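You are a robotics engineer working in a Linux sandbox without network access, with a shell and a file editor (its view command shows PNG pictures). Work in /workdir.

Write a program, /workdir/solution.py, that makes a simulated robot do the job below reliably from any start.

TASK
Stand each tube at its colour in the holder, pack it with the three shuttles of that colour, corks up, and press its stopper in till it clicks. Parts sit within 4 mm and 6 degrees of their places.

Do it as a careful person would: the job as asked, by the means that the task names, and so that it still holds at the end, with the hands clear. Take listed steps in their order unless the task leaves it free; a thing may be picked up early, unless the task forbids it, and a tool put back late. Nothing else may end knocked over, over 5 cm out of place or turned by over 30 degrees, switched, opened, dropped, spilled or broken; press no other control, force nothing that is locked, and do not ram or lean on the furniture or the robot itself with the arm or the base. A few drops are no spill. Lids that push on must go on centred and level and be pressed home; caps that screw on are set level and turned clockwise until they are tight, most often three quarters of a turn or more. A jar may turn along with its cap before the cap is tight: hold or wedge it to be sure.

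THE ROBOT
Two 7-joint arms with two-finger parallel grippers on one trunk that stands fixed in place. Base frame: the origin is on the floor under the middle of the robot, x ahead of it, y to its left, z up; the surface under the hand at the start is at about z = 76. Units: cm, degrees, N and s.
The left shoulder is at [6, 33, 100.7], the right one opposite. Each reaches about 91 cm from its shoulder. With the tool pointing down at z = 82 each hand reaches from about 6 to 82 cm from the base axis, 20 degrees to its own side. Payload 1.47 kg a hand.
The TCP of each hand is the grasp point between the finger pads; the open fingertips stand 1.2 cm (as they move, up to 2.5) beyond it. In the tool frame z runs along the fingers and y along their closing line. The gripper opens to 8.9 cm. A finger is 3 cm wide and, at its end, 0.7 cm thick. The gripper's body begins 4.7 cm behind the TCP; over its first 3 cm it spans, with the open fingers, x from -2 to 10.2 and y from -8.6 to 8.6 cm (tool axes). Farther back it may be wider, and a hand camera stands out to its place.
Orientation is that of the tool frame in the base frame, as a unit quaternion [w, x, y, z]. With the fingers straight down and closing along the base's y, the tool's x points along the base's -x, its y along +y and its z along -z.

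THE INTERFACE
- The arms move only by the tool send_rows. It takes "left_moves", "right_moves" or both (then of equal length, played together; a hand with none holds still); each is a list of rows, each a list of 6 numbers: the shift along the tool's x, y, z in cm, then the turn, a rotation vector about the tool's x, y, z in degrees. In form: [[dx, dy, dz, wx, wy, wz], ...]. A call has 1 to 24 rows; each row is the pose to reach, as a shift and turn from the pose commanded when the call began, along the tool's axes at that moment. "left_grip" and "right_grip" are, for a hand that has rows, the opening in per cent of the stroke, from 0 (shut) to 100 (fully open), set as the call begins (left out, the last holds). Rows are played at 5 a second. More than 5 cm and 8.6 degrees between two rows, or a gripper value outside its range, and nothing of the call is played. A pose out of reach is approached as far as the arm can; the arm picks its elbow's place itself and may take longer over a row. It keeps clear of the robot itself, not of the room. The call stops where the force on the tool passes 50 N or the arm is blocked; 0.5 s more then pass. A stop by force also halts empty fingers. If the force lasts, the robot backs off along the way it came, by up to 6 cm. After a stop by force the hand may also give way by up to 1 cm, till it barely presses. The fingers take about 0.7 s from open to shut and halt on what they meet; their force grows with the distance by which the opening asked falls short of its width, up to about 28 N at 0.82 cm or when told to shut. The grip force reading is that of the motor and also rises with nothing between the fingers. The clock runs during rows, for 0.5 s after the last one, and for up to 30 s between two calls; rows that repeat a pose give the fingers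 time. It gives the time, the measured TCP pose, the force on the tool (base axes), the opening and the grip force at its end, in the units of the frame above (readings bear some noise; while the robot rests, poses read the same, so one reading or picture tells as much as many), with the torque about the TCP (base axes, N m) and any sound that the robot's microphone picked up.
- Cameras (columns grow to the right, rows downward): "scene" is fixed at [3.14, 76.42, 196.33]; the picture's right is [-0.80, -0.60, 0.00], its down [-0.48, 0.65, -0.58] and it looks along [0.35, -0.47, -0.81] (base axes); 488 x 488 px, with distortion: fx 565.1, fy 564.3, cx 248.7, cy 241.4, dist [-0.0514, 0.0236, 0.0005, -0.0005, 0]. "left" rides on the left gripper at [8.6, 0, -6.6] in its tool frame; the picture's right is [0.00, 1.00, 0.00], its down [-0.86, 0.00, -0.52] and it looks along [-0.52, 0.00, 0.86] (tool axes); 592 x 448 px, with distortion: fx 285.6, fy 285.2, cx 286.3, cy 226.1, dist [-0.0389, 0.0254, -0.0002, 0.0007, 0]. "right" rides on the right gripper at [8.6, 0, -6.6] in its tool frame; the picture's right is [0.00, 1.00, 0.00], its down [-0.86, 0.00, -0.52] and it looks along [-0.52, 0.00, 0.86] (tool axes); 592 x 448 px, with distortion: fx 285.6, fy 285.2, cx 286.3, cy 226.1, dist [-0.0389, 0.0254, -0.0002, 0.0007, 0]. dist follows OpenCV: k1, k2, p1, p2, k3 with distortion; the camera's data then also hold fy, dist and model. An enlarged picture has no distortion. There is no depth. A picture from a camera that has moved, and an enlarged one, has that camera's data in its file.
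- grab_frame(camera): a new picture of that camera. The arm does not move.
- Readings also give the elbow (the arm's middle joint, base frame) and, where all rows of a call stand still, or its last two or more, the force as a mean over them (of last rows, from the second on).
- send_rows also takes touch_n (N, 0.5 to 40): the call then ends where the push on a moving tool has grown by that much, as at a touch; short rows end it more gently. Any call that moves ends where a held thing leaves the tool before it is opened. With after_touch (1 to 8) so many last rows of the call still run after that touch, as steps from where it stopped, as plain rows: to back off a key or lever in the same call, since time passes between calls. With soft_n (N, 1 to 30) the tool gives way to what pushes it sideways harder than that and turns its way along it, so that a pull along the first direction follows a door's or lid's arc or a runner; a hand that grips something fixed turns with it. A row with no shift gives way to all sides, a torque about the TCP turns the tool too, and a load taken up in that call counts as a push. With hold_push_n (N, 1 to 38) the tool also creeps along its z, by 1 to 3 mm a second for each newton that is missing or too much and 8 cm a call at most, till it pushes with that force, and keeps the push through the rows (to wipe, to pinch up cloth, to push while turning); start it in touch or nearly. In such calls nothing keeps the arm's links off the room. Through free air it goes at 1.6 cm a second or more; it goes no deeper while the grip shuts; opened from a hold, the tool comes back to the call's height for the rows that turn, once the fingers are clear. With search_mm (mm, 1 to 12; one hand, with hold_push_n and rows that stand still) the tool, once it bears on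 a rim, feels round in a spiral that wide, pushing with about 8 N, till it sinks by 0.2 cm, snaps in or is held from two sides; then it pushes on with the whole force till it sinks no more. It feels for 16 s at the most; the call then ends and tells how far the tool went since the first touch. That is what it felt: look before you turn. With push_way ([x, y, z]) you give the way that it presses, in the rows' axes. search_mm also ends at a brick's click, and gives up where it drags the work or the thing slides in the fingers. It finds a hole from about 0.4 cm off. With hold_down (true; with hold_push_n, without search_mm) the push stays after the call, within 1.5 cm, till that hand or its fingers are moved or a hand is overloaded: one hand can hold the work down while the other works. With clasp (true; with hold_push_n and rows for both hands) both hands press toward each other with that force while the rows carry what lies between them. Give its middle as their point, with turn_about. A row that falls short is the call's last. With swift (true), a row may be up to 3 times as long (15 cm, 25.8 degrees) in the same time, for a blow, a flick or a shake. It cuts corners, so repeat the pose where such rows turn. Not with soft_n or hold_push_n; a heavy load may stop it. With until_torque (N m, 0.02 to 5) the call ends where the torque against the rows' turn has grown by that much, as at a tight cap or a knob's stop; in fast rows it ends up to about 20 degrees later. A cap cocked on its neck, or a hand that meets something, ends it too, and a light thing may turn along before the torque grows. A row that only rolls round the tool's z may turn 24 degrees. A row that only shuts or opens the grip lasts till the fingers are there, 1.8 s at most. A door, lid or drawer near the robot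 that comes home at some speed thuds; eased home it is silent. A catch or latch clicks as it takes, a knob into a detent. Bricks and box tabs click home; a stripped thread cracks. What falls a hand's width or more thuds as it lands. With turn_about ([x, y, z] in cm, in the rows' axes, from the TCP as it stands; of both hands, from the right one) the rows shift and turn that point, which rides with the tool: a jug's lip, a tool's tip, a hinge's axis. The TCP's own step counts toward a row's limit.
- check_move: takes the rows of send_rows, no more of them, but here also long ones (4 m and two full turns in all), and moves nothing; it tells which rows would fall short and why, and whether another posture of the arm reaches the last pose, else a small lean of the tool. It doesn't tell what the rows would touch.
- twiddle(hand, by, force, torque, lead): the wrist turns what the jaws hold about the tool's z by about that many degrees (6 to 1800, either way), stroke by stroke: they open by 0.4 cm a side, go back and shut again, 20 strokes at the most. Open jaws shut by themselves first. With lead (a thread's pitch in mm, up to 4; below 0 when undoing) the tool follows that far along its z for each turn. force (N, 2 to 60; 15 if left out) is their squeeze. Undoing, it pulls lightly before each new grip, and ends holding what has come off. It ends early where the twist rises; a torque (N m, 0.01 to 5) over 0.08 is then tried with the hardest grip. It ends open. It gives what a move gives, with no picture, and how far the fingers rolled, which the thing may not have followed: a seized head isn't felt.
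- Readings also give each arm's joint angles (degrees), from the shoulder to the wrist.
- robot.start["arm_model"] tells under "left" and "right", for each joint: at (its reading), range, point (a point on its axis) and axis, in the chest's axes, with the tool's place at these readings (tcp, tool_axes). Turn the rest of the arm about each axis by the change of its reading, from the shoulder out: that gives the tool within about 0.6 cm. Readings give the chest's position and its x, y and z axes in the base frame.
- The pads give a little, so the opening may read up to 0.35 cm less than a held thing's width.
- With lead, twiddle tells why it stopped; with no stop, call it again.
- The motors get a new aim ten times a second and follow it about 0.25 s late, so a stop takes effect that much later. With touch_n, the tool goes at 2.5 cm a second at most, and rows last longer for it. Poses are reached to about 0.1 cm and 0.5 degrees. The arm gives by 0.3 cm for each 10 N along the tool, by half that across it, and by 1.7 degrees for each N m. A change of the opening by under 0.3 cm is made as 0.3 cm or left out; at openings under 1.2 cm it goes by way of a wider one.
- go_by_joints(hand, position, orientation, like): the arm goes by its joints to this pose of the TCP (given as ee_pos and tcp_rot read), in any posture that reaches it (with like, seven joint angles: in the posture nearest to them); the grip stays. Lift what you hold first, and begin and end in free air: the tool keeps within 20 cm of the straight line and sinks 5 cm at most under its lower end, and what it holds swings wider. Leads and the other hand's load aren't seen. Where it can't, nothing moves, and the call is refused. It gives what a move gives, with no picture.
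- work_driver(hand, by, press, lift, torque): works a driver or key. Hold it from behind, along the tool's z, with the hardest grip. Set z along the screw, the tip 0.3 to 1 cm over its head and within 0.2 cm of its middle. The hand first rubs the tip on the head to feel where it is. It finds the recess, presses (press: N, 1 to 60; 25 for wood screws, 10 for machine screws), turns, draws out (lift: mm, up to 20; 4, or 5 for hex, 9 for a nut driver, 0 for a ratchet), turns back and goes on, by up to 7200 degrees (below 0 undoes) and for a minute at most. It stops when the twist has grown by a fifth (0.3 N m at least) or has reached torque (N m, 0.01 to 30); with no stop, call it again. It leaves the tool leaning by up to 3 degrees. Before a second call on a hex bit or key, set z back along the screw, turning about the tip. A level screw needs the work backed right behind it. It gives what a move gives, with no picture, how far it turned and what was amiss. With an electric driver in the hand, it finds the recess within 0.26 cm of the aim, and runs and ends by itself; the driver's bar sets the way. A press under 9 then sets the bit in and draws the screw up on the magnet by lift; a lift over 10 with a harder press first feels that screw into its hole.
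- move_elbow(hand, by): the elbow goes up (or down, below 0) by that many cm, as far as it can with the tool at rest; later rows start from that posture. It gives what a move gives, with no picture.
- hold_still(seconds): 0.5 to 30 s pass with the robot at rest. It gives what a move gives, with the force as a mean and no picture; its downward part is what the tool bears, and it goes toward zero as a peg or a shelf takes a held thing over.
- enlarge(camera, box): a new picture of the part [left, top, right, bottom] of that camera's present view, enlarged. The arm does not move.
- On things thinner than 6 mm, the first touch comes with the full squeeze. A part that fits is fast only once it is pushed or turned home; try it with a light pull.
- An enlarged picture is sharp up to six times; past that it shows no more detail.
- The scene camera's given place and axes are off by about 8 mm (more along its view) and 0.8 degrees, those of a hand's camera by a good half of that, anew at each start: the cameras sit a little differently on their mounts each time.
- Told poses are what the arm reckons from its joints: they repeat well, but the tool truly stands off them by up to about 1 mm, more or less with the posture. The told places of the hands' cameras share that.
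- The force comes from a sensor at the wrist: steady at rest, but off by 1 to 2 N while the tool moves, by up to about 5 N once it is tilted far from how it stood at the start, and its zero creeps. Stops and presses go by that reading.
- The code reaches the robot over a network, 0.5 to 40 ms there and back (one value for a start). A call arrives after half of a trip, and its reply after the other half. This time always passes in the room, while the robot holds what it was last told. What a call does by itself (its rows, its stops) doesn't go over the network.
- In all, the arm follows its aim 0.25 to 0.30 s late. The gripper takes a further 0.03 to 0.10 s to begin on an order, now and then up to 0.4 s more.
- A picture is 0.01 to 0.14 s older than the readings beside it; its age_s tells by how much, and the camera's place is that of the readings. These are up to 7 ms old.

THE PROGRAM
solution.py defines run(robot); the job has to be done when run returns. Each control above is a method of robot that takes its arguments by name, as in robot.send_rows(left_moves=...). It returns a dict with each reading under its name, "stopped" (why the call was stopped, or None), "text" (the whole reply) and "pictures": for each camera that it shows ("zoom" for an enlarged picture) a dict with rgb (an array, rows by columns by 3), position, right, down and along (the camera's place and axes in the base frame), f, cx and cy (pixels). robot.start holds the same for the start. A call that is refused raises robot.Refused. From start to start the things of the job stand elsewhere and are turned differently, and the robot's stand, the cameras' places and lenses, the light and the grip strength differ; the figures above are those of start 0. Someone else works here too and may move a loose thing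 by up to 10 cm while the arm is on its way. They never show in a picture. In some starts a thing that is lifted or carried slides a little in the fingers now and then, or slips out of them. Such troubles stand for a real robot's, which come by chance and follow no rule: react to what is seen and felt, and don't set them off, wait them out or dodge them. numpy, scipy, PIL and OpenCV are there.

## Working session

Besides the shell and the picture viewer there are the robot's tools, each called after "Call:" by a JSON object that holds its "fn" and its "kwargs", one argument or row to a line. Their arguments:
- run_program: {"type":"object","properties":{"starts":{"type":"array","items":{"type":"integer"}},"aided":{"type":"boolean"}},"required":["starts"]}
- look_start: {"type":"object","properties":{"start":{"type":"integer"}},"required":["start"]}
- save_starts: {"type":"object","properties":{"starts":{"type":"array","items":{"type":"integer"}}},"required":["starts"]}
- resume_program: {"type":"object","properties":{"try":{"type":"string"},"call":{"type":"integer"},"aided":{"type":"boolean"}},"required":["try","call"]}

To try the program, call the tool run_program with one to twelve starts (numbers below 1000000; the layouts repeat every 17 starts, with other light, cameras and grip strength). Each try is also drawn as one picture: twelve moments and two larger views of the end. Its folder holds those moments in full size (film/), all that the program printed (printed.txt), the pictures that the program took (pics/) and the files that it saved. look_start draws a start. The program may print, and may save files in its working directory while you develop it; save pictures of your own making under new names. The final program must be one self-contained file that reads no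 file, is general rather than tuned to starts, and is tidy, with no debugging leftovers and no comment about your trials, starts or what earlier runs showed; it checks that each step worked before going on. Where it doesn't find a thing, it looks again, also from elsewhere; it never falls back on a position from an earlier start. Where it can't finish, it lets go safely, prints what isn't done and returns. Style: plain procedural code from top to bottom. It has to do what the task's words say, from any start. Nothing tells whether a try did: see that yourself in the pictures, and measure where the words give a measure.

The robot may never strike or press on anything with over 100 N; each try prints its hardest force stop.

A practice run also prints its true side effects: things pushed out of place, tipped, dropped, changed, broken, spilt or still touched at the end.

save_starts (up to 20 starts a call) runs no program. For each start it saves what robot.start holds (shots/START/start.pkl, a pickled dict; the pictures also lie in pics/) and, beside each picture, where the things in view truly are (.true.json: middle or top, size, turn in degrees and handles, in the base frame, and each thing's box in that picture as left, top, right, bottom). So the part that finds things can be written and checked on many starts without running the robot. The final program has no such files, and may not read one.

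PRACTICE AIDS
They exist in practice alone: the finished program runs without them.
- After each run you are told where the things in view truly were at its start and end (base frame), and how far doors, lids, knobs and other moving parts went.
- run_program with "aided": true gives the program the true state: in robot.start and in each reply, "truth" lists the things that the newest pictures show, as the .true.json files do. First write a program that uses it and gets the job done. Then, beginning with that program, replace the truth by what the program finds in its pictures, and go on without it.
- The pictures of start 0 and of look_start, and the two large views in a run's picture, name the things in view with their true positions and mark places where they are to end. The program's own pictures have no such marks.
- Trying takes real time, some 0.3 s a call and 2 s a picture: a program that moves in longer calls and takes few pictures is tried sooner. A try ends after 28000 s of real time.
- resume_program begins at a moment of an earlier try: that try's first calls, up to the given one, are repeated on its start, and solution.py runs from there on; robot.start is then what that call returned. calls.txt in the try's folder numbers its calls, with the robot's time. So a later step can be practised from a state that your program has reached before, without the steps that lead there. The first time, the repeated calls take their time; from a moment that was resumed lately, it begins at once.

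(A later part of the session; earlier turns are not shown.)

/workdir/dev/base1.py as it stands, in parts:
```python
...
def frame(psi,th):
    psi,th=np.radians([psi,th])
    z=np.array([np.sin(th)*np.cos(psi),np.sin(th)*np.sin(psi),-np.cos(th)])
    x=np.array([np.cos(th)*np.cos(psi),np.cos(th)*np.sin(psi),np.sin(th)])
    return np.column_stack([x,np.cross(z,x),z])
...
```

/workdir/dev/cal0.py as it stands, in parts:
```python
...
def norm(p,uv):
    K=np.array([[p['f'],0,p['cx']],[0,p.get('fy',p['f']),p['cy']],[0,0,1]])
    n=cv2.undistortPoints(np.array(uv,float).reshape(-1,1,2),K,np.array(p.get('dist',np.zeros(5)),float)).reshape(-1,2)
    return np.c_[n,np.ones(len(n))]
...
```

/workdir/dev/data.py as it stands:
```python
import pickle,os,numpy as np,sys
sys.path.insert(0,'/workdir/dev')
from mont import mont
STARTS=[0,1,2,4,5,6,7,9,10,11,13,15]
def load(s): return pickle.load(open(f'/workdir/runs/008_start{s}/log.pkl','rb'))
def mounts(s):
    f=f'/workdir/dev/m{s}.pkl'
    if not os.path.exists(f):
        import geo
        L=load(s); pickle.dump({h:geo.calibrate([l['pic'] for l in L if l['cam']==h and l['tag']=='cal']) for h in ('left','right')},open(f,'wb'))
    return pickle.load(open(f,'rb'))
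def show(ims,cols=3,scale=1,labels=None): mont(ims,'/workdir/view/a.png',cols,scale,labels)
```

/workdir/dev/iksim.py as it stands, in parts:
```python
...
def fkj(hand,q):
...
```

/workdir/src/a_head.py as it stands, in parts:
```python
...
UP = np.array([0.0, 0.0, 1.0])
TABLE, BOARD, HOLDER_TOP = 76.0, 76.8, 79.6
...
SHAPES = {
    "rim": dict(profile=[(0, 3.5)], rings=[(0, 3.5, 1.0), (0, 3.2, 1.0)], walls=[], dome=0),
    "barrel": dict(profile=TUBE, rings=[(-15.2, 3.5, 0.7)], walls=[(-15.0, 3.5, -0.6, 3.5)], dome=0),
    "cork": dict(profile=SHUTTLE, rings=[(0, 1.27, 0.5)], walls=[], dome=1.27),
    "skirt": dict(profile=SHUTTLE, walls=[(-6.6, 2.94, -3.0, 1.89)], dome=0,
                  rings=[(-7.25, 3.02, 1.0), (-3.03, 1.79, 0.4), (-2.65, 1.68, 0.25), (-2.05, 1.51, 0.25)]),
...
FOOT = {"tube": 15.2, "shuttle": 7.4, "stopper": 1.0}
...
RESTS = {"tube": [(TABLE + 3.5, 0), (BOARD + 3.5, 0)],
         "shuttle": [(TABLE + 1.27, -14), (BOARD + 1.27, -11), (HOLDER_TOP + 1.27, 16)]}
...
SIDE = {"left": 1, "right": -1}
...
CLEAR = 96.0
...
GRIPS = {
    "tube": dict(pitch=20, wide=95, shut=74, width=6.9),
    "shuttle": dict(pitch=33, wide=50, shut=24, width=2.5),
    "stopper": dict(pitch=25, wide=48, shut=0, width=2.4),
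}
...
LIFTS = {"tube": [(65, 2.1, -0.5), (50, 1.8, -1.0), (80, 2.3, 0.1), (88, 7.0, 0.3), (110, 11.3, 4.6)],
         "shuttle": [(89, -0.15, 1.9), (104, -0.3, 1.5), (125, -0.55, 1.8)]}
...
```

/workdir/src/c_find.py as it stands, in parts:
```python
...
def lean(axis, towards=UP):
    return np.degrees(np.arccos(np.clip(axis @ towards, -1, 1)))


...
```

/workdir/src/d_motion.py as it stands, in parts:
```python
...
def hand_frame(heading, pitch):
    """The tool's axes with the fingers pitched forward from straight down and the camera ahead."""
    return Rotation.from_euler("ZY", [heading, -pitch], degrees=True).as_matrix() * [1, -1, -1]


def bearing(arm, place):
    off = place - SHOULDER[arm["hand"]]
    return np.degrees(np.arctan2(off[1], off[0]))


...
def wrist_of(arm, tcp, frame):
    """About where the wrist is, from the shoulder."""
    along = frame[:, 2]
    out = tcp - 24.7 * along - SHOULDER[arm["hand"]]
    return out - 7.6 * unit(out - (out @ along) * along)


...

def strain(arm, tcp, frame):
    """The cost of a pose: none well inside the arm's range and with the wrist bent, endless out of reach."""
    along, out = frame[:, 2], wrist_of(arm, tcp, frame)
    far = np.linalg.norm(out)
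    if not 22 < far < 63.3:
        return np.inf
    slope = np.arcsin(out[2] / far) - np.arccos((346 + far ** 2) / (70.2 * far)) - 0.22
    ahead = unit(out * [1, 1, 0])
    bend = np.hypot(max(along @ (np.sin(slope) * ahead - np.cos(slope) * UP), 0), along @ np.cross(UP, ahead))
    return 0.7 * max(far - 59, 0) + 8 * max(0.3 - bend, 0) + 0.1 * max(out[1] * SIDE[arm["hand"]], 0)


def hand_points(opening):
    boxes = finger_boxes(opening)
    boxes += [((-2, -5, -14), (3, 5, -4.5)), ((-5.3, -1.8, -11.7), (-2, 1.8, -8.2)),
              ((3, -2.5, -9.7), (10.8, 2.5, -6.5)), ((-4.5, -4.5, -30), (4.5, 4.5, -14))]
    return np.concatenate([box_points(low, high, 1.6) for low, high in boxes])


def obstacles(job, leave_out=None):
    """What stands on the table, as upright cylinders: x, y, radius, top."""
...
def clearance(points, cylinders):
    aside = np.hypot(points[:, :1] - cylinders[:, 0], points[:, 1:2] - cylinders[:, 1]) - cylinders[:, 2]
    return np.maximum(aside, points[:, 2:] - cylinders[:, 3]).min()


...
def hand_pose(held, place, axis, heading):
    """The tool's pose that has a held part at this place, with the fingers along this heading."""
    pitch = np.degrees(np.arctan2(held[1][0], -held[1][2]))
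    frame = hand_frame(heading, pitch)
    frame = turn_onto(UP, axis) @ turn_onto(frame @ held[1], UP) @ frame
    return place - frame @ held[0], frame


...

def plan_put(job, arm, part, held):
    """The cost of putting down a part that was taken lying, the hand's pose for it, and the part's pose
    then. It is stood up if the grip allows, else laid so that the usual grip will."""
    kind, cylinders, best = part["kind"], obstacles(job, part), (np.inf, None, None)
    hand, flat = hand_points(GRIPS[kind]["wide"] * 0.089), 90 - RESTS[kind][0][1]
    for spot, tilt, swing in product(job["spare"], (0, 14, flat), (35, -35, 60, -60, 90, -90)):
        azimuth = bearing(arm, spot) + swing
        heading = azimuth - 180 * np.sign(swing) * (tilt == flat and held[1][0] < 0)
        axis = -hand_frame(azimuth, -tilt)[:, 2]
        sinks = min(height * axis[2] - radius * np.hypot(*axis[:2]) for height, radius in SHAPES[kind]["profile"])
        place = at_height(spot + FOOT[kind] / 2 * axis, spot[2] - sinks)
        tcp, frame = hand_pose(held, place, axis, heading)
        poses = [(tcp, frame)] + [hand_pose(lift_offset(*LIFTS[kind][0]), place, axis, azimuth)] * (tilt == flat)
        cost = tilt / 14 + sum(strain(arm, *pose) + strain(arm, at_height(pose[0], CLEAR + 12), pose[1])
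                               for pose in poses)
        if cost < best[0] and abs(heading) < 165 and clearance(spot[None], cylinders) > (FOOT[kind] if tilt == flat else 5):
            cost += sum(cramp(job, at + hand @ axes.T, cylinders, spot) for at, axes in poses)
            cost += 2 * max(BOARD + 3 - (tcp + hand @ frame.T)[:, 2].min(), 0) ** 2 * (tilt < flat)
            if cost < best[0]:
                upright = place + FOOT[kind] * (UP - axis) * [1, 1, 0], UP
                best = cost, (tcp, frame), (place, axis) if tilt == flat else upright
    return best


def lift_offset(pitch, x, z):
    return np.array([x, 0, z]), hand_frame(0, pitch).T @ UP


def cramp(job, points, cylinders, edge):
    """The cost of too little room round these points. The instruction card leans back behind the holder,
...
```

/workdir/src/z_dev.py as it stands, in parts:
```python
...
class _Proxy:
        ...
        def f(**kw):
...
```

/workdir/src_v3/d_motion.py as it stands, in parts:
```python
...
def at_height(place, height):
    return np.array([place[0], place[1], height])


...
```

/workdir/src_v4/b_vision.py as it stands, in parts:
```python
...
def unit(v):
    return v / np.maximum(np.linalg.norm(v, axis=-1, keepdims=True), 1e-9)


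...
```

```bash
cd /workdir/dev; cat mock.py; cat kin.py; cat lib.py | head -60
```

```text
from lib import *
import json,glob,iksim,kin
class Bot:
    def __init__(s): s.q={h:np.array(POSTURE,float) for h in SIDE}; s.cmd={}; s.tr=[]; s.unw=0
    def rep(s):
        r=dict(stopped=None,text='')
        for h in SIDE:
            P,A,_,E=iksim.fkj(h,s.q[h]); r.update({h+'_ee_pos':P,h+'_tcp_rot':np.roll(Rotation.from_matrix(A).as_quat(),1),h+'_contact_force':[0,0,0],h+'_elbow':E,h+'_joint angles':list(s.q[h])})
        return r
    def go_by_joints(s,hand,position,orientation,like):
        R=Rotation.from_quat(np.roll(orientation,-1)).as_matrix(); s.q[hand]=iksim.step(hand,np.array(like,float),np.array(position),R)[0]; s.cmd[hand]=np.array(position),R; s.unw+=1
        return s.rep()
    def move_elbow(s,hand,by):
        q=s.q[hand]; s.elb=getattr(s,'elb',0)+1
        for it in range(200):
            P,A,J,E=iksim.fkj(hand,q); n=np.linalg.svd(J)[2][-1]; c=[]
            for sg in (1,-1):
                q2,e,E2=iksim.step(hand,q+sg*4*n,*s.cmd[hand])
                if abs(q2[[0,2,4,6]]).max()<max(168,abs(q[[0,2,4,6]]).max()) and e<0.1: c.append((E2[2],q2))
            if not c or max(x[0] for x in c)<E[2]+0.01: break
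            q=max(c,key=lambda x:x[0])[1]
        s.q[hand]=q; return s.rep()
    def send_rows(s,**k):
        for h in SIDE:
            if h+'_moves' in k:
                P,A=s.cmd[h]; last=np.zeros(6)
                for row in np.array(k[h+'_moves']):
                    if np.allclose(row,last): continue
                    for x in ((row+last)/2,row):
                        s.cmd[h]=P+A@x[:3],A@Rotation.from_rotvec(x[3:],degrees=True).as_matrix()
                        s.q[h],e,E=iksim.step(h,s.q[h],*s.cmd[h])
                    last=row; s.tr.append((*s.q[h],E[1]*SIDE[h],E[2],e))
                if len(s.tr) and s.tr[-1][-1]>0.3: s.cmd[h]=iksim.fkj(h,s.q[h])[:2]
        return s.rep()
def layout(s):
    T=dict(truth=[])
    for f in glob.glob(f'/workdir/shots/{s}/pics/*scene*.true.json'):
        d=json.load(open(f)); T['truth']+=d if isinstance(d,list) else d.get('things',d.get('truth'))
    return {t['name']:t['p'] for t in truths(T,'socket')},[dict(kind=k,place=t['p'],axis=UP,score=1,colour=([c for c in COLOURS if c in t['name']]+[None])[0]) for k in OFFS for t in truths(T,k)]
def cycle(job,bot,part,goal,lo):
    kind=part['kind']; arm,held,heading=plan_grip(job,part,at_height(goal,SEATED[kind]),lo); bot.tr=[]; note=''; bot.elb=0
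    try:
        tcp,frame=hand_pose(held,part['place'],part['axis'],heading); ahead=unit(frame[:,0]*[1,1,0]); above=at_height(tcp,max(CLEAR+3.5,tcp[2]+7))
        travel(arm,above-7*ahead+8*np.cross(ahead,UP)*SIDE[arm['hand']],frame); move(arm,(above,frame),(tcp+6*UP,frame),step=3); move(arm,(tcp+4*part['axis'],frame),(tcp,frame),step=2); shift(arm,3*UP)
        job['parts']=[q for q in job['parts'] if q is not part]
        mouth=at_height(goal,HOLDER_TOP if kind=='tube' else RIM); hd=best_heading(job,arm,kind,held,at_height(mouth,SEATED[kind]),UP,lo)[1]
        tcp,frame=hand_pose(held,at_height(mouth,CLEAR)+FOOT[kind]*UP,UP,hd); ahead=unit(frame[:,0]*[1,1,0])
        for i,off in enumerate((6*np.cross(ahead,UP)*-SIDE[arm['hand']]-7*ahead,-8*ahead)):
            travel(arm,tcp+off,frame,hang=tcp[2]-CLEAR)
            if i==0 and bot.q[arm['hand']][5]<0: note+='F'
        move(arm,(tcp,frame),hand_pose(held,at_height(mouth,SEATED[kind]),UP,hd)); park(arm)
    except Setback as e: note+='S'; unwind(arm,*survey_pose(arm,SURVEY[0]))
    T=np.array(bot.tr)
    return dict(note=note,elb=bot.elb,j6=T[:,5].min(),lim=abs(T[:,[0,2,4,6]]).max(),ey=T[:,7].max(),ez=T[:,8].min(),pitch=round(np.degrees(np.arctan2(held[1][0],-held[1][2]))),sw=round(heading-bearing(arm,part['place'])),kind=kind,p=part['place'],lean=lean(part['axis']))
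def the_part(job,kind,colour):
    c=[p for p in job['parts'] if p['kind']==kind and p['colour']==colour]
    if not c: raise Setback()
    return min(c,key=lambda p:p['place'][0])
def sim(s,seed):
    rng=np.random.default_rng(seed*100+s); bot=Bot(); job=dict(arms=[dict(hand=h,robot=bot,held=None) for h in SIDE],blanks=[]); job['sockets'],job['parts']=layout(s); out=[]
    for a in job['arms']: unwind(a,*survey_pose(a,SURVEY[0]))
    for p in job['parts']:
        if p['kind']=='shuttle' and seed and rng.random()<0.5:
            t=rng.uniform(0,6.3); d=np.array([np.cos(t),np.sin(t),0]); q=p['place']+rng.uniform(3,10)*d
            if all(np.linalg.norm((q-o['place'])[:2])>6.5 for o in job['parts'] if o is not p) and all(np.linalg.norm((q-o)[:2])>9 for o in job['sockets'].values()):
                p['place']=q; t=rng.uniform(0,6.3)
                if rng.random()<0.6: p['axis']=unit(UP+0.22*np.array([np.cos(t),np.sin(t),0]))
    for c in COLOURS:
        t=the_part(job,'tube',c); out.append(cycle(job,bot,t,job['sockets'][c],None)); t['place']=at_height(job['sockets'][c],RIM); job['parts'].append(t)
    for k,cs in (('shuttle',COLOURS*3),('stopper',COLOURS)):
        for c in cs:
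            t=the_part(job,'tube',c)
            try: p=the_part(job,k,c if k=='shuttle' else None)
            except Setback: continue
            try: out.append(cycle(job,bot,p,t['place'],t))
            except Setback: print('noplan',s,seed,p['place'],p['axis'])
    return out
if __name__=='__main__':
    O=[dict(o,s=s) for seed in eval(sys.argv[2]) for s in range(17) for o in sim(s,seed)]
    from collections import Counter
    print(len(O),Counter(o['note'] for o in O),'j6<5',sum(o['j6']<5 for o in O),'lim',np.sort([o['lim'] for o in O])[-5:],'ey',np.sort([o['ey'] for o in O])[-5:],'ez',min(o['ez'] for o in O),'elb',np.mean([o['elb'] for o in O]))
    print(sorted(Counter(o['pitch'] for o in O if o['kind']=='shuttle').items()),sorted(Counter(abs(o['sw']) for o in O).items()))
    for o in O[:999 if len(sys.argv)>3 else 0]:
        if o['note'] or o['ey']>49 or o['j6']<0 or o['lim']>150: print({k:(round(v) if isinstance(v,float) else v) for k,v in o.items()})
import numpy as np, pickle
from scipy.spatial.transform import Rotation as Rot
from scipy.optimize import least_squares
d=pickle.load(open('/workdir/shots/0/start.pkl','rb'))
M=d['arm_model']; chest=np.array(d['chest position'])
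def fk(hand,q,all=False):
    m=M[hand]; R=np.eye(3); t=np.zeros(3); pts=[]
    for i in range(7):
        a=np.array(m['axis'][i]); a=a/np.linalg.norm(a); p=np.array(m['point'][i])
        pts.append(R@p+t+chest)
        Ri=Rot.from_rotvec(a*np.radians(q[i]-m['at'][i])).as_matrix()
        t=t+R@(p-Ri@p); R=R@Ri
    P=R@np.array(m['tcp'])+t+chest; A=R@np.array(m['tool_axes']).T
    return (P,A,pts) if all else (P,A)
def frame(psi,th):
    psi,th=np.radians([psi,th])
    z=np.array([np.sin(th)*np.cos(psi),np.sin(th)*np.sin(psi),-np.cos(th)])
    x=np.array([np.cos(th)*np.cos(psi),np.cos(th)*np.sin(psi),np.sin(th)])
    return np.column_stack([x,np.cross(z,x),z])
def ik(hand,p,R,q0):
    r=np.array(M[hand]['range'])
    def f(q):
        P,A=fk(hand,q)
        return np.r_[P-p,Rot.from_matrix(R.T@A).as_rotvec()*30,(q-q0)*0.001,q[2]*0.003]
    s=least_squares(f,q0,bounds=(r[:,0],r[:,1]))
    return s.x,np.linalg.norm(s.fun[:6])
if __name__=='__main__':
    for h in ['left','right']:
        P,A,pts=fk(h,[0,0,0,90,0,90,0],True); print(h,P.round(1),A.round(2),np.array(pts).round(1))
    for h,p,psi,th in [('left',[55,20,105],0,35),('right',[55,-20,105],0,35),('right',[71.4,19.7,103],39,45),('right',[71.4,19.7,103],39,50),('right',[46,-30,85],0,35),('right',[46,-30,85],0,45),('left',[46,55,79],0,30),('left',[45,14,95],-20,30),('right',[80,-42,85],0,30)]:
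        q,e=ik(h,np.array(p,float),frame(psi,th),np.array([0,0,0,110,0,60,0.]))
        print(h,p,psi,th,q.round(0),round(e,2))
import sys,time
from data import *
for f in sorted(x[:-3] for x in os.listdir('/workdir/src') if x[0] in 'abcdefgh' and x.endswith('.py')):
    if os.path.exists(f'/workdir/src/{f}.py'): exec(compile(open(f'/workdir/src/{f}.py').read(),f+'.py','exec'))
np.set_printoptions(precision=2,suppress=True,linewidth=200)
def tool(now,h):
    w,x,y,z=now[h+'_tcp_rot']; return np.array(now[h+'_ee_pos']),Rotation.from_quat([x,y,z,w]).as_matrix(),now[h+'_opening']
def V(l,X): return make_view(l['pic'],X[l['cam']],*tool(l['now'],l['cam']))
def overlay(v,items,s=1,mask=True):
    im=cv2.resize((255*(v['rgb']/255.)**0.8).astype(np.uint8),None,fx=s,fy=s,interpolation=cv2.INTER_CUBIC)
    if mask:
        e=cv2.resize(np.float32(v['sees']>100),None,fx=s,fy=s,interpolation=cv2.INTER_NEAREST); im[cv2.Canny((e*255).astype(np.uint8),50,100)>0]=(0,255,255)
    for it in items:
        kind,p,a=it[:3]
        P,T,W=outline(kind,v,np.array(p,float)[None],np.array(a,float)[None],1)
        for u,w in zip(project(v,P[0]),W[0]):
            if w>0: cv2.circle(im,tuple(np.round(((u+0.5)*s-0.5)*16).astype(int)),14,it[3] if len(it)>3 else (0,255,0),-1,cv2.LINE_AA,4)
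    return im
def crop(im,v,p,r,s=1,size=300):
    u=(project(v,np.array(p,float))+0.5)*s-0.5; k=r*v['focal'][0]/max((np.array(p)-v['at'])@v['axes'][:,2],1)*s; z=size/2/k
    return cv2.warpAffine(im,np.array([[z,0,size/2-z*u[0]],[0,z,size/2-z*u[1]]]),(size,size),flags=cv2.INTER_AREA)
OFFS={'tube':7.6,'shuttle':3.05,'stopper':-0.1}
def kind_of(t):
    n=t['name']; return 'holder' if 'holder' in n else 'stopper' if 'stopper' in n else 'shuttle' if 'shuttle' in n and 'band' in n else 'tube' if 'short' in n else None
def truths(now,kind):
    if kind=='socket':
        H=[t for t in now['truth'] if kind_of(t)=='holder'][0]; ax=np.array([np.cos(np.radians(H['yaw'])),np.sin(np.radians(H['yaw'])),0])
        return [dict(name=c,p=np.array([*H['centre'][:2],79.6])+k*9.5*ax,tilt=0,centre=np.array([*H['centre'][:2],79.6])+k*9.5*ax) for c,k in (('green',-1),('blue',0),('red',1))]
    return [dict(t,p=np.array(t['centre'])+UP*OFFS[kind]) for t in now['truth'] if kind_of(t)==kind]
def alltruth(L):
    T=[]
    for l in L:
        for t in l['now']['truth']:
            if not any(t['name']==u['name'] and np.allclose(t['centre'],u['centre'],atol=0.5) for u in T): T.append(t)
    return dict(truth=T)
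```

```bash
cd /workdir/dev; cat > t34.py <<'E'
from lib import *
import iksim
rng=np.random.default_rng(0)
def est(arm,tcp,frame):
    along, out = frame[:, 2], wrist_of(arm, tcp, frame)
    far = np.linalg.norm(out)
    if not 22<far<63.3: return None
    slope = np.arcsin(out[2] / far) - np.arccos((346 + far ** 2) / (70.2 * far)) - 0.22
    return slope
for h in ['left']:
    print(iksim.fkj(h,np.array([0,-30,0,135,0,55,0.]))[:2])
    E=[]
    for i in range(25):
        q=np.array([rng.uniform(-40,40),rng.uniform(-30,40),0,rng.uniform(50,135),rng.uniform(-170,170),rng.uniform(15,100),rng.uniform(-170,170)])
        P,A,J,El=iksim.fkj(h,q); arm=dict(hand=h)
        fore=J[3:,4]; 
        out=wrist_of(arm,P,A); far=np.linalg.norm(out)
        if not 22<far<63.3: continue
        slope = np.arcsin(out[2] / far) - np.arccos((346 + far ** 2) / (70.2 * far)) - 0.22
        ahead=unit(out*[1,1,0]); f=np.cos(slope)*ahead+np.sin(slope)*UP; down=np.sin(slope)*ahead-np.cos(slope)*UP; lat=np.cross(UP,ahead); al=A[:,2]
        print(q.round(),fore.round(2),f.round(2),'j5 %.0f j6 %.0f j7 %.0f'%(np.degrees(np.arctan2(al@lat,al@down)),lean(al,f),np.degrees(np.arctan2(f@A[:,1],f@A[:,0]))))
E
python3 t34.py
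```

```text
(array([ 46.57,  33.  , 106.74]), array([[ 0.94, -0.  ,  0.34],
       [-0.  , -1.  ,  0.  ],
       [ 0.34, -0.  , -0.94]]))
[  11.  -11.    0.   53. -164.   84.  140.] [-0.66  0.13 -0.74] [ 0.67 -0.09  0.74] j5 162 j6 84 j7 142
[   9.   21.    0.   96.  148.   84. -169.] [-0.88  0.13  0.46] [ 0.85 -0.18 -0.5 ] j5 -150 j6 85 j7 -173
[  29.  -28.    0.  112. -110.   88.   14.] [-0.87  0.48 -0.1 ] [ 0.91 -0.42 -0.05] j5 111 j6 88 j7 23
[ -16.   -0.    0.   52. -128.   72.   50.] [-0.76 -0.22 -0.62] [0.78 0.27 0.57] j5 127 j6 72 j7 55
[  9.  -3.   0. 135. 163.  73.  51.] [-0.74  0.12  0.66] [ 0.69 -0.19 -0.7 ] j5 -169 j6 75 j7 46
[ 15.  -3.   0.  61.  75.  60. -65.] [-0.83  0.22 -0.52] [ 0.88 -0.2   0.44] j5 -80 j6 61 j7 -71
[ -1.  32.   0. 129. -48.  64. -61.] [-0.31 -0.01  0.95] [ 0.23 -0.02 -0.97] j5 46 j6 61 j7 -55
[  8.  -6.   0.  83. 133.  34.  42.] [-0.97  0.13 -0.23] [ 0.98 -0.18  0.03] j5 -145 j6 41 j7 26
[ -33.   28.    0.  117.  -89.   90. -150.] [-0.48 -0.31  0.82] [ 0.35  0.23 -0.91] j5 89 j6 89 j7 -140
[ -13.  -19.    0.   88.  101.   35. -152.] [-0.91 -0.21 -0.36] [0.94 0.27 0.19] j5 -113 j6 41 j7 -167
[ -8. -16.   0.  58.  27.  40.  58.] [-0.66 -0.09 -0.75] [0.66 0.16 0.74] j5 -36 j6 42 j7 53
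[ -24.   36.    0.   81. -134.   68.  145.] [-0.81 -0.36  0.45] [ 0.76  0.38 -0.53] j5 137 j6 70 j7 151
[ -5.  37.   0.  92. -25.  68. 168.] [-0.77 -0.06  0.63] [ 0.76  0.04 -0.65] j5 25 j6 67 j7 170
[ 36.   2.   0. 114.  -1.  60.  97.] [-0.72  0.52  0.45] [ 0.72 -0.53 -0.44] j5 1 j6 60 j7 97
[ -7.  21.   0. 110. 147.  25.  78.] [-0.74 -0.09  0.67] [ 0.47  0.05 -0.88] j5 -162 j6 43 j7 61
[ 34.  38.   0.  51. 124.  98. 155.] [-0.83  0.56 -0.02] [ 0.81 -0.58 -0.04] j5 -123 j6 99 j7 152
[-28.  38.   0. 126. 110.  56. -91.] [-0.25 -0.13  0.96] [ 0.05  0.03 -1.  ] j5 -117 j6 61 j7 -105
[ 24.  35.   0.  73.  13.  53. 147.] [-0.87  0.39  0.3 ] [ 0.88 -0.38 -0.3 ] j5 -14 j6 53 j7 145
[ -37.   21.    0.  102. -160.   76. -165.] [-0.67 -0.5   0.55] [ 0.63  0.52 -0.57] j5 163 j6 77 j7 -162
[  21.    6.    0.  129. -148.   87. -147.] [-0.66  0.25  0.71] [ 0.63 -0.17 -0.76] j5 152 j6 89 j7 -142
[-12.   0.   0. 132.  21.  37. -88.] [-0.72 -0.16  0.67] [ 0.7   0.2  -0.68] j5 -22 j6 37 j7 -92
[ 31. -14.   0.  61. -72.  65.  18.] [-0.62  0.37 -0.69] [ 0.64 -0.45  0.63] j5 77 j6 66 j7 24
[ 25.   9.   0.  75. -30.  85.  43.] [-0.9   0.42 -0.11] [ 0.89 -0.46  0.08] j5 30 j6 85 j7 46
[  37.   -4.    0.   97.   32.   87. -121.] [-0.8   0.6   0.05] [ 0.84 -0.54 -0.09] j5 -32 j6 87 j7 -125
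[ -7.  34.   0.  54. 110.  50. 112.] [-0.99 -0.13 -0.05] [ 0.99  0.12 -0.06] j5 -114 j6 52 j7 105
```

```bash
cd /workdir; python3 - <<'E'
import re
p='src/d_motion.py'; s=open(p).read()
old=s[s.index('def strain('):s.index('def hand_points(')]
new='''def strain(arm, tcp, frame):
    """The cost of a pose: none well inside the arm's range, with the wrist bent and not rolled far;
    endless out of reach."""
    along, out = frame[:, 2], wrist_of(arm, tcp, frame)
    far = np.linalg.norm(out)
    if not 22 < far < 63.3:
        return np.inf
    slope = np.arcsin(out[2] / far) - np.arccos((346 + far ** 2) / (70.2 * far)) - 0.22
    ahead = unit(out * [1, 1, 0])
    forearm = np.cos(slope) * ahead + np.sin(slope) * UP
    down, aside = along @ (np.sin(slope) * ahead - np.cos(slope) * UP), along @ np.cross(UP, ahead)
    roll = np.degrees(abs(np.arctan2([aside, forearm @ frame[:, 1]], [down, forearm @ frame[:, 0]]))).max()
    return (0.7 * max(far - 59, 0) + 8 * max(0.3 - np.hypot(max(down, 0), aside), 0) + (max(roll - 100, 0) / 18) ** 2
            + 0.1 * max(out[1] * SIDE[arm["hand"]], 0))


'''
s=s.replace(old,new)
s=s.replace("(0, 14, flat), (35,","(0, 16, flat), (35,")
s=s.replace('''            cost += 2 * max(BOARD + 3 - (tcp + hand @ frame.T)[:, 2].min(), 0) ** 2 * (tilt < flat)
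''','''            cost += (max(lean(frame[:, 2], -UP) - 70, 0) / 7) ** 2
''')
open(p,'w').write(s)
E
cd dev; python3 mock3.py shuttle "[1]" v & (sleep 1; python3 mock3.py tube "[1]" v > /tmp/tube.txt); wait; cat /tmp/tube.txt
```

```text
0 [ 45. -33.  77.] -145 [('r', -125, 21), ('r', 89, 73)] j6 26 lim 122 ey 40 ez 109 unw 2 4s []
1 [ 65. -10.  77.] 130 [('r', -104, 0), ('r', 89, 73)] j6 26 lim 130 ey 39 ez 114 unw 2 3s []
2 [ 72. -22.  77.] -148 [('r', -89, 15), ('r', 89, 73)] j6 26 lim 124 ey 41 ez 109 unw 2 3s []
3 [44.  2. 77.] 81 [('r', 89, 73)] j6 50 lim 130 ey 40 ez 115 unw 2 3s []
4 [ 43. -30.  77.] -110 [('r', 89, 73)] j6 26 lim 125 ey 42 ez 109 unw 2 3s []
5 [ 55. -23.  77.] -165 [('r', -104, 0), ('r', 89, 73)] j6 26 lim 123 ey 43 ez 110 unw 2 4s []
6 [ 40. -15.  77.] 15 [('r', 89, 73)] j6 49 lim 123 ey 43 ez 110 unw 2 2s []
7 [ 39. -17.  77.] 177 [('r', -104, 0), ('r', 89, 73)] j6 26 lim 126 ey 41 ez 110 unw 2 4s []
8 [ 40. -20.  77.] -132 [('r', -104, 0), ('r', 89, 73)] j6 26 lim 125 ey 41 ez 111 unw 2 7s []
9 [ 67. -21.  77.] -56 [('r', -125, 21), ('r', 89, 73)] j6 26 lim 127 ey 42 ez 112 unw 2 5s []
10 [ 67. -13.  77.] -175 [('r', -89, 89)] j6 28 lim 73 ey 38 ez 113 unw 2 1s []
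11 [54. -7. 77.] 61 [('r', 125, 21), ('r', 89, 15), ('r', 89, 15)] j6 18 lim 100 ey 41 ez 122 unw 2 8s []
12 [ 67. -34.  77.] -55 [('r', 125, 21), ('r', 89, 73)] j6 27 lim 131 ey 39 ez 115 unw 2 5s []
13 [41. -9. 77.] 54 [('r', 89, 73)] j6 29 lim 131 ey 42 ez 115 unw 2 3s []
14 [51. -5. 77.] 51 [('r', 125, 21), ('r', 89, 73)] j6 12 lim 119 ey 41 ez 107 unw 2 5s []
15 [41. -8. 77.] 0 [('r', 104, 0), ('r', 89, 73)] j6 26 lim 123 ey 44 ez 110 unw 2 4s []
16 [ 60. -22.  77.] -177 [('r', -89, 89)] j6 18 lim 69 ey 41 ez 113 unw 2 1s []
Counter({(2, True): 10, (1, True): 6, (3, True): 1})
0 [55. 27. 80.] -150 [('l', -65, 65)] j6 16 lim 83 ey 39 ez 119 unw 2 1s []
1 [65. 30. 80.] 130 [('l', -65, 65)] j6 29 lim 88 ey 40 ez 118 unw 2 1s []
2 [51. 39. 80.] 39 [('l', 65, 49)] j6 32 lim 113 ey 39 ez 122 unw 2 2s []
3 [44. 43. 80.] 81 [('l', 50, 34)] j6 31 lim 74 ey 37 ez 124 unw 2 2s []
4 [59. 37. 80.] 135 [('l', -65, 65)] j6 27 lim 98 ey 40 ez 122 unw 2 1s []
5 [55. 14. 80.] -165 [('l', -80, 80)] j6 27 lim 63 ey 41 ez 118 unw 2 1s []
6 [38. 49. 80.] -130 [('l', -65, 65)] j6 25 lim 86 ey 38 ez 121 unw 2 1s []
7 [57. 50. 80.] 122 [('l', -65, 65)] j6 26 lim 113 ey 39 ez 118 unw 2 2s []
8 [40. 18. 80.] -132 [('l', 50, 34)] j6 24 lim 82 ey 42 ez 121 unw 2 2s []
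9 [68. 44. 80.] -123 [('l', 65, 49)] j6 27 lim 122 ey 39 ez 121 unw 2 1s []
10 [67. 25. 80.] -175 [('l', -65, 65)] j6 11 lim 74 ey 41 ez 114 unw 2 1s []
11 [40. 40. 80.] -83 [('l', 50, 34)] j6 26 lim 83 ey 36 ez 127 unw 2 2s []
12 [74. 25. 80.] -73 [('l', -80, 80)] j6 30 lim 128 ey 38 ez 113 unw 2 2s []
13 [46. 36. 80.] 54 [('l', 65, 49)] j6 53 lim 116 ey 38 ez 122 unw 2 2s []
14 [59. 33. 80.] 178 [('l', -65, 65)] j6 8 lim 66 ey 38 ez 120 unw 2 1s []
15 [45. 22. 80.] 148 [('l', -65, 65)] j6 21 lim 80 ey 40 ez 116 unw 2 1s []
16 [75. 48. 80.] -43 [('l', 80, 64)] j6 30 lim 127 ey 39 ez 117 unw 2 2s []
Counter({(1, True): 17})
```

```bash
cd /workdir; python3 - <<'E'
p='src/d_motion.py'; s=open(p).read()
old=s[s.index('def plan_put('):s.index('def lift_offset(')]
new='''def plan_put(job, arm, part, held):
    """The cost of putting down a part that was taken lying, the hand's pose for it, and the part's pose
    then. It is stood up if the grip allows, else laid so that the usual grip will."""
    kind, cylinders, best = part["kind"], obstacles(job, part), (np.inf, None, None)
    hand, usual = hand_points(GRIPS[kind]["wide"] * 0.089), lift_offset(*LIFTS[kind][0])
    tilts = [0, 16] + [90 - RESTS[kind][0][1]] * (lean(held[1], usual[1]) > 1)
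    for spot, tilt, swing in product(job["spare"], tilts, (35, -35, 60, -60, 90, -90)):
        laid, azimuth = tilt > 45, bearing(arm, spot) + swing
        heading = azimuth - 180 * np.sign(swing) * (laid and held[1][0] < 0)
        axis = -hand_frame(azimuth, -tilt)[:, 2]
        sinks = min(height * axis[2] - radius * np.hypot(*axis[:2]) for height, radius in SHAPES[kind]["profile"])
        place = at_height(spot + FOOT[kind] / 2 * axis, spot[2] - sinks)
        poses = [hand_pose(held, place, axis, heading)] + [hand_pose(usual, place, axis, azimuth)] * laid
        cost = tilt / 11 + (max(lean(poses[0][1][:, 2], -UP) - 70, 0) / 7) ** 2
        cost += sum(strain(arm, tcp, frame) + strain(arm, at_height(tcp, CLEAR + 12), frame) for tcp, frame in poses)
        if cost < best[0] and abs(heading) < 165 and clearance(spot[None], cylinders) > (FOOT[kind] if laid else 5):
            points = np.concatenate([tcp + hand @ frame.T for tcp, frame in poses])
            cost += cramp(job, points, cylinders, spot) + 2 * max(BOARD + 3 - points[:, 2].min(), 0) ** 2 * (not laid)
            if cost < best[0]:
                best = cost, poses[0], (place, axis) if laid else (place + FOOT[kind] * (UP - axis) * [1, 1, 0], UP)
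    return best


'''
s=s.replace(old,new)
open(p,'w').write(s)
E
cd dev; python3 mock3.py shuttle "[1,2]" v & (sleep 1; python3 mock3.py tube "[2,3]" > /tmp/tube.txt); wait; cat /tmp/tube.txt
```

```text
Traceback (most recent call last):
  File "/workdir/dev/mock3.py", line 29, in <module>
    q=plan_lift(job,part); pl.append((q[0]['hand'][0],round(np.degrees(np.arctan2(q[1][1][0],-q[1][1][2]))),round(lean(q[3][1][:,2],-UP))))
  File "d_motion.py", line 318, in plan_lift
  File "d_motion.py", line 268, in plan_put
TypeError: can't multiply sequence by non-int of type 'numpy.bool'
Traceback (most recent call last):
  File "/workdir/dev/mock3.py", line 29, in <module>
    q=plan_lift(job,part); pl.append((q[0]['hand'][0],round(np.degrees(np.arctan2(q[1][1][0],-q[1][1][2]))),round(lean(q[3][1][:,2],-UP))))
  File "d_motion.py", line 318, in plan_lift
  File "d_motion.py", line 268, in plan_put
TypeError: can't multiply sequence by non-int of type 'numpy.bool'
```

```bash
cd /workdir; sed -i 's/tilts = \[0, 16\] + \[90 - RESTS\[kind\]\[0\]\[1\]\] \* (lean(held\[1\], usual\[1\]) > 1)/tilts = (0, 16) if lean(held[1], usual[1]) < 1 else (0, 16, 90 - RESTS[kind][0][1])/' src/d_motion.py
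cd dev; python3 mock3.py shuttle "[1,2]" v & (sleep 1; python3 mock3.py tube "[2,3]" > /tmp/tube.txt); wait; cat /tmp/tube.txt
```

```text
0 [ 45. -33.  77.] -145 [('r', -125, 21), ('r', 89, 73)] j6 26 lim 122 ey 40 ez 109 unw 2 4s []
1 [ 65. -10.  77.] 130 [('r', -104, 0), ('r', 89, 73)] j6 26 lim 130 ey 39 ez 114 unw 2 2s []
2 [ 72. -22.  77.] -148 [('r', -89, 15), ('r', 89, 73)] j6 26 lim 124 ey 41 ez 109 unw 2 2s []
3 [44.  2. 77.] 81 [('r', 89, 73)] j6 50 lim 130 ey 40 ez 115 unw 2 2s []
4 [ 43. -30.  77.] -110 [('r', 89, 73)] j6 26 lim 125 ey 42 ez 109 unw 2 2s []
5 [ 55. -23.  77.] -165 [('r', -104, 0), ('r', 89, 73)] j6 26 lim 123 ey 43 ez 110 unw 2 3s []
6 [ 40. -15.  77.] 15 [('r', 89, 73)] j6 49 lim 123 ey 43 ez 110 unw 2 2s []
7 [ 39. -17.  77.] 177 [('r', -104, 0), ('r', 89, 73)] j6 26 lim 126 ey 41 ez 110 unw 2 4s []
8 [ 40. -20.  77.] -132 [('r', -104, 0), ('r', 89, 73)] j6 26 lim 125 ey 41 ez 111 unw 2 5s []
9 [ 67. -21.  77.] -56 [('r', 89, 73)] j6 28 lim 127 ey 38 ez 112 unw 2 2s []
10 [ 67. -13.  77.] -175 [('r', -89, 15), ('r', 89, 73)] j6 26 lim 125 ey 39 ez 111 unw 2 3s []
11 [54. -7. 77.] 61 [('r', 125, 21), ('r', 89, 73)] j6 18 lim 131 ey 41 ez 114 unw 2 4s []
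12 [ 67. -34.  77.] -55 [('r', 125, 21), ('r', 89, 73)] j6 27 lim 131 ey 39 ez 115 unw 2 4s []
13 [41. -9. 77.] 54 [('r', 89, 73)] j6 29 lim 131 ey 42 ez 115 unw 2 2s []
14 [51. -5. 77.] 51 [('r', 125, 21), ('r', 89, 73)] j6 12 lim 119 ey 41 ez 107 unw 2 4s []
15 [41. -8. 77.] 0 [('r', 104, 0), ('r', 89, 73)] j6 26 lim 123 ey 44 ez 110 unw 2 3s []
16 [ 60. -22.  77.] -177 [('r', -104, 0), ('r', 89, 73)] j6 26 lim 125 ey 41 ez 110 unw 2 3s []
0 [ 37. -27.  77.] -120 [('r', -104, 0), ('r', 89, 73)] j6 26 lim 123 ey 42 ez 109 unw 2 4s []
1 [ 54. -10.  77.] -166 [('r', -104, 0), ('r', 89, 73)] j6 26 lim 130 ey 39 ez 114 unw 2 3s []
2 [ 55. -11.  77.] 108 [('r', 89, 73)] j6 26 lim 124 ey 41 ez 109 unw 2 1s []
3 [ 40. -25.  77.] 124 [('r', 89, 73)] j6 27 lim 130 ey 40 ez 115 unw 2 2s []
4 [ 55. -25.  77.] -67 [('r', 89, 73)] j6 26 lim 125 ey 42 ez 110 unw 2 2s []
5 [ 62. -27.  77.] 82 [('r', 89, 73)] j6 26 lim 123 ey 43 ez 110 unw 2 2s []
6 [40.  1. 77.] -38 [] j6 0 lim 0 ey 0 ez 0 unw 2 0s [('no hand can take the fallen shuttle', [('plan_lift', 322)])]
7 [ 38. -20.  77.] -166 [('r', -104, 0), ('r', 89, 73)] j6 26 lim 126 ey 41 ez 110 unw 2 3s []
8 [ 43. -11.  77.] -114 [('l', 89, 73)] j6 49 lim 125 ey 41 ez 111 unw 2 3s []
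9 [ 64. -35.  77.] -149 [('r', -104, 0), ('r', 89, 73)] j6 26 lim 127 ey 42 ez 112 unw 2 3s []
10 [ 61. -17.  77.] 6 [('r', 89, 73)] j6 26 lim 124 ey 42 ez 111 unw 2 1s []
11 [44. -7. 77.] 136 [('r', 89, 73)] j6 27 lim 132 ey 42 ez 114 unw 2 3s []
12 [55. -1. 77.] 106 [('r', -125, 21), ('r', 89, 73)] j6 26 lim 130 ey 39 ez 115 unw 2 4s []
13 [ 51. -18.  77.] -105 [('r', 89, 73)] j6 26 lim 131 ey 40 ez 115 unw 2 2s []
14 [38.  4. 77.] 152 [('r', 89, 73)] j6 36 lim 119 ey 41 ez 107 unw 2 2s []
15 [ 39. -15.  77.] -171 [('r', -104, 0), ('r', 89, 73)] j6 26 lim 123 ey 41 ez 110 unw 2 4s []
16 [ 75. -11.  77.] -118 [] j6 0 lim 0 ey 0 ez 0 unw 2 0s [('no hand can take the fallen shuttle', [('plan_lift', 322)])]
Counter({(2, True): 18, (1, True): 14, (0, False): 2})
Counter({(1, True): 34})
```

```bash
cd /workdir/dev; python3 mock2.py "[0]" > /tmp/a.txt & python3 mock2.py "[1]" > /tmp/b.txt; wait; cat /tmp/a.txt /tmp/b.txt
```

```text
0 15 j6 11 lim 91 ey 44 ez 122 j4 72 unw 2 []
1 15 j6 12 lim 86 ey 46 ez 121 j4 74 unw 2 []
2 15 j6 12 lim 79 ey 42 ez 119 j4 72 unw 2 []
3 15 j6 11 lim 94 ey 44 ez 120 j4 62 unw 2 []
4 15 j6 12 lim 92 ey 44 ez 121 j4 74 unw 2 []
5 15 j6 12 lim 92 ey 44 ez 124 j4 78 unw 2 []
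6 15 j6 12 lim 90 ey 44 ez 124 j4 77 unw 2 []
7 15 j6 12 lim 102 ey 43 ez 120 j4 68 unw 2 []
8 15 j6 13 lim 98 ey 44 ez 119 j4 71 unw 2 []
9 15 j6 11 lim 109 ey 48 ez 114 j4 48 unw 2 []
10 15 j6 13 lim 94 ey 44 ez 119 j4 64 unw 2 []
11 15 j6 12 lim 92 ey 46 ez 124 j4 72 unw 2 []
12 15 j6 12 lim 98 ey 43 ez 120 j4 68 unw 2 []
13 15 j6 12 lim 89 ey 47 ez 118 j4 55 unw 2 []
14 15 j6 13 lim 90 ey 45 ez 124 j4 81 unw 2 []
15 15 j6 10 lim 84 ey 44 ez 119 j4 60 unw 2 []
16 15 j6 12 lim 80 ey 44 ez 119 j4 73 unw 2 []
0 15 j6 11 lim 91 ey 44 ez 121 j4 72 unw 2 []
1 15 j6 12 lim 86 ey 46 ez 121 j4 74 unw 2 []
2 15 j6 12 lim 80 ey 43 ez 119 j4 72 unw 2 []
3 15 j6 11 lim 94 ey 44 ez 117 j4 62 unw 2 []
4 15 j6 12 lim 92 ey 44 ez 121 j4 74 unw 2 []
5 15 j6 12 lim 92 ey 44 ez 124 j4 78 unw 2 []
6 15 j6 12 lim 90 ey 44 ez 124 j4 77 unw 2 []
7 15 j6 12 lim 102 ey 43 ez 119 j4 68 unw 2 []
8 15 j6 13 lim 98 ey 44 ez 119 j4 71 unw 2 []
9 15 j6 14 lim 109 ey 47 ez 114 j4 48 unw 2 []
10 15 j6 13 lim 94 ey 44 ez 120 j4 64 unw 2 []
11 15 j6 12 lim 92 ey 45 ez 120 j4 72 unw 2 []
12 15 j6 13 lim 98 ey 44 ez 120 j4 68 unw 2 []
13 15 j6 12 lim 89 ey 43 ez 118 j4 55 unw 2 []
14 15 j6 13 lim 90 ey 45 ez 123 j4 81 unw 2 []
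15 15 j6 10 lim 84 ey 44 ez 118 j4 60 unw 2 []
16 15 j6 12 lim 80 ey 44 ez 118 j4 70 unw 2 []
```

```bash
cd /workdir; ls runs | tail -30; for s in 150 151 152 153 154 155 156 157; do grep -h "SAVED\|DROPPED" runs/018_start$s/out.txt | tr '\n' ';'; echo; done; cat dev/rl.py dev/ly.py; ls runs/018_start150; tail -5 runs/018_start150/calls.txt
```

```text
015_start123
015_start124
015_start125
015_start126
015_start127
015_start128
015_start129
015_start130
016_start119
016_start128
017_start131
017_start132
017_start133
017_start134
017_start135
017_start136
017_start137
017_start138
017_start139
017_start140
017_start141
017_start145
018_start150
018_start151
018_start152
018_start153
018_start154
018_start155
018_start156
018_start157
[82 t132 p22] DROPPED tube [ 58.6  28.  110.4];[99 t153 p25] DROPPED tube [ 52.8  47.  110.4];[116 t177 p28] DROPPED shuttle [ 51.1   5.2 105.4];[138 t208 p31] DROPPED shuttle [ 53.3  -7.3 105.4];[159 t238 p34] DROPPED shuttle [ 53.2   0.4 105.4];[165 t246 p34] SAVED;
[53 t92 p15] DROPPED tube [ 66.5  19.7 110.4];[72 t116 p18] DROPPED tube [ 57.4  23.6 110.4];[88 t138 p21] DROPPED tube [ 62.3  18.2 110.4];[110 t168 p24] DROPPED shuttle [ 67.2  -2.6 105.3];[134 t201 p27] DROPPED shuttle [ 54.2 -13.8 105.4];[156 t233 p30] DROPPED shuttle [ 59.4 -11.3 105.4];[161 t240 p30] SAVED;
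[154 t223 p36] DROPPED shuttle [ 50.8 -31.9 105.4];[170 t246 p39] DROPPED shuttle [ 59.7  -8.8 105.4];[191 t276 p42] DROPPED shuttle [ 59.2 -11.9 105.4];[213 t307 p45] DROPPED shuttle [ 51.7 -29.4 105.4];[232 t334 p48] DROPPED shuttle [ 67.4  -7.8 105.4];[256 t369 p51] DROPPED shuttle [ 59.2 -18.9 105.4];[261 t376 p51] SAVED;
[55 t96 p15] DROPPED tube [ 41.2  26.4 110.4];[71 t116 p18] DROPPED tube [ 59.3  19.8 110.4];[89 t140 p21] DROPPED tube [ 50.2  33.7 110.4];[115 t172 p24] DROPPED shuttle [ 45.3   6.7 105.4];[134 t199 p27] DROPPED shuttle [ 54.5   2.5 105.4];[156 t228 p30] DROPPED shuttle [ 52.6   4.6 105.4];[161 t235 p30] SAVED;
[154 t219 p36] DROPPED shuttle [ 50.  -27.1 105.4];[172 t246 p39] DROPPED shuttle [ 58.8  -8.9 105.4];[194 t276 p42] DROPPED shuttle [ 56.3  -7.3 105.4];[215 t306 p45] DROPPED shuttle [ 48.4 -19.5 105.3];[236 t335 p48] DROPPED shuttle [ 64.4  -8.9 105.4];[256 t364 p51] DROPPED shuttle [ 56.3 -13.4 105.4];[260 t370 p51] SAVED;
[150 t212 p36] DROPPED shuttle [ 61.2  -0.6 105.4];[170 t239 p39] DROPPED shuttle [ 60.1 -18.4 105.4];[192 t268 p42] DROPPED shuttle [ 61.6  -9.5 105.4];[216 t302 p45] DROPPED shuttle [ 64.  -16.8 105.4];[238 t332 p48] DROPPED shuttle [ 62.2 -36.9 105.4];[255 t355 p51] DROPPED shuttle [ 62.1 -14.2 105.4];[260 t362 p51] SAVED;
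[56 t99 p15] DROPPED tube [ 52.9  24.7 110.4];[78 t126 p18] DROPPED tube [ 69.7  11.3 110.4];[99 t152 p21] DROPPED tube [ 61.9  31.1 110.4];[121 t179 p24] DROPPED shuttle [ 53.7 -37.2 105.4];[140 t204 p27] DROPPED shuttle [ 59.6  -8.4 105.3];[162 t234 p30] DROPPED shuttle [ 61.5  -5.1 105.4];[168 t241 p30] SAVED;
[151 t209 p36] DROPPED shuttle [ 44.8 -39.1 105.4];[170 t235 p39] DROPPED shuttle [ 56.  -10.3 105.4];[193 t265 p42] DROPPED shuttle [ 50.3  -9.6 105.4];[217 t297 p45] DROPPED shuttle [ 43.  -29.1 105.4];[235 t321 p48] DROPPED shuttle [ 58.6 -35.3 105.4];[254 t348 p51] DROPPED shuttle [ 52.5 -17.  105.4];[259 t354 p51] SAVED;
from lib import *
import glob
class Run:
    def __init__(s,name):
        s.dir=glob.glob(f'/workdir/runs/{name}')[0]; d=pickle.load(open(s.dir+'/log.pkl','rb')); s.log=d['log']; s.start=d['start']
        s.X=dict(zip(('left','right'),d['mounts'] or [])); s.shots={}; now=s.start
        s.files=sorted(f for f in glob.glob(s.dir+'/pics/*.png') if not os.path.basename(f).startswith('000'))
        for l in s.log:
            if 'now' not in l: continue
            if 'time' in l['now']: now=l['now']
            if l['pics']: s.shots[l['n']]=dict(l,now=dict(now,truth=l['now'].get('truth',[])),cam=l['kw']['camera'])
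    def pic(s,n):
        l=s.shots[n]; p=dict(list(l['pics'].values())[0]); p['rgb']=np.ascontiguousarray(cv2.imread(s.files[n-1])[...,::-1]); return p
    def view(s,n):
        l=s.shots[n]; h=l['cam']; p=s.pic(n)
        if not hasattr(s,'lens'):
            import json; s.lens={}
            for g in SIDE:
                q=json.load(open(f'{s.dir}/pics/000_{g}.json')); A=np.column_stack([q['right'],q['down'],q['along']]); t,R,_=tool(s.start,g); s.lens[g]=(R.T@(q['position']-t),R.T@A)
            for m,k in s.shots.items():
                if 'unfold' in k['stack']:
                    g=k['cam']; c=camera(s.pic(m),np.zeros(6)); t,R,_=tool(k['now'],g); s.lens[g]=(R.T@(c['at']-t),R.T@c['axes'])
        R=camera(p,np.zeros(6))['axes']@s.lens[h][1].T
        return make_view(p,s.X[h],p['position']-R@s.lens[h][0],R,l['now'][h+'_opening'])
    def fns(s,name): return [l for l in s.log if l.get('fn')==name]
    def truth(s,n,kind): return truths(s.shots[n]['now'],kind)
if __name__=='__main__':
    r=Run(sys.argv[1]); idx=eval(sys.argv[2]); ims=[]
    for n in idx:
        v=r.view(n); it=[]
        for l in r.fns('fit_held'):
            if l['n']==n: (p,a),sc=l['res']; it.append((l['args'][0],v['tcp']+v['frame']@p,v['frame']@a))
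        im=overlay(v,it); k=float(sys.argv[4])/max(im.shape); ims.append(cv2.resize(im,None,fx=k,fy=k,interpolation=cv2.INTER_AREA))
    show(ims,int(sys.argv[3]),1,[f"{n} {r.shots[n]['stack'][-3]}" for n in idx])
from rl import *
import functools
def scenes():
    for name in [f'018_start{s}' for s in range(150,158)]+['017_start140','015_start127']:
        r=Run(name); ns=[n for n,l in r.shots.items() if 'survey' in l['stack']]
        ns=ns[10:20] if name!='015_start127' else list(range(99,109))
        T=alltruth([r.shots[n] for n in ns[::-1]])
        yield name,[r.view(n) for n in ns],T
def colour_of(t): return [c for c in COLOURS if c in t['name']][0]
calls.txt
film
film.png
job.pkl
log.pkl
out.txt
pics
printed.txt
solution.py
195 273.9 s grab_frame
196 275.3 s send_rows
197 276.2 s move_elbow
198 277.4 s send_rows
199 278.2 s move_elbow
```

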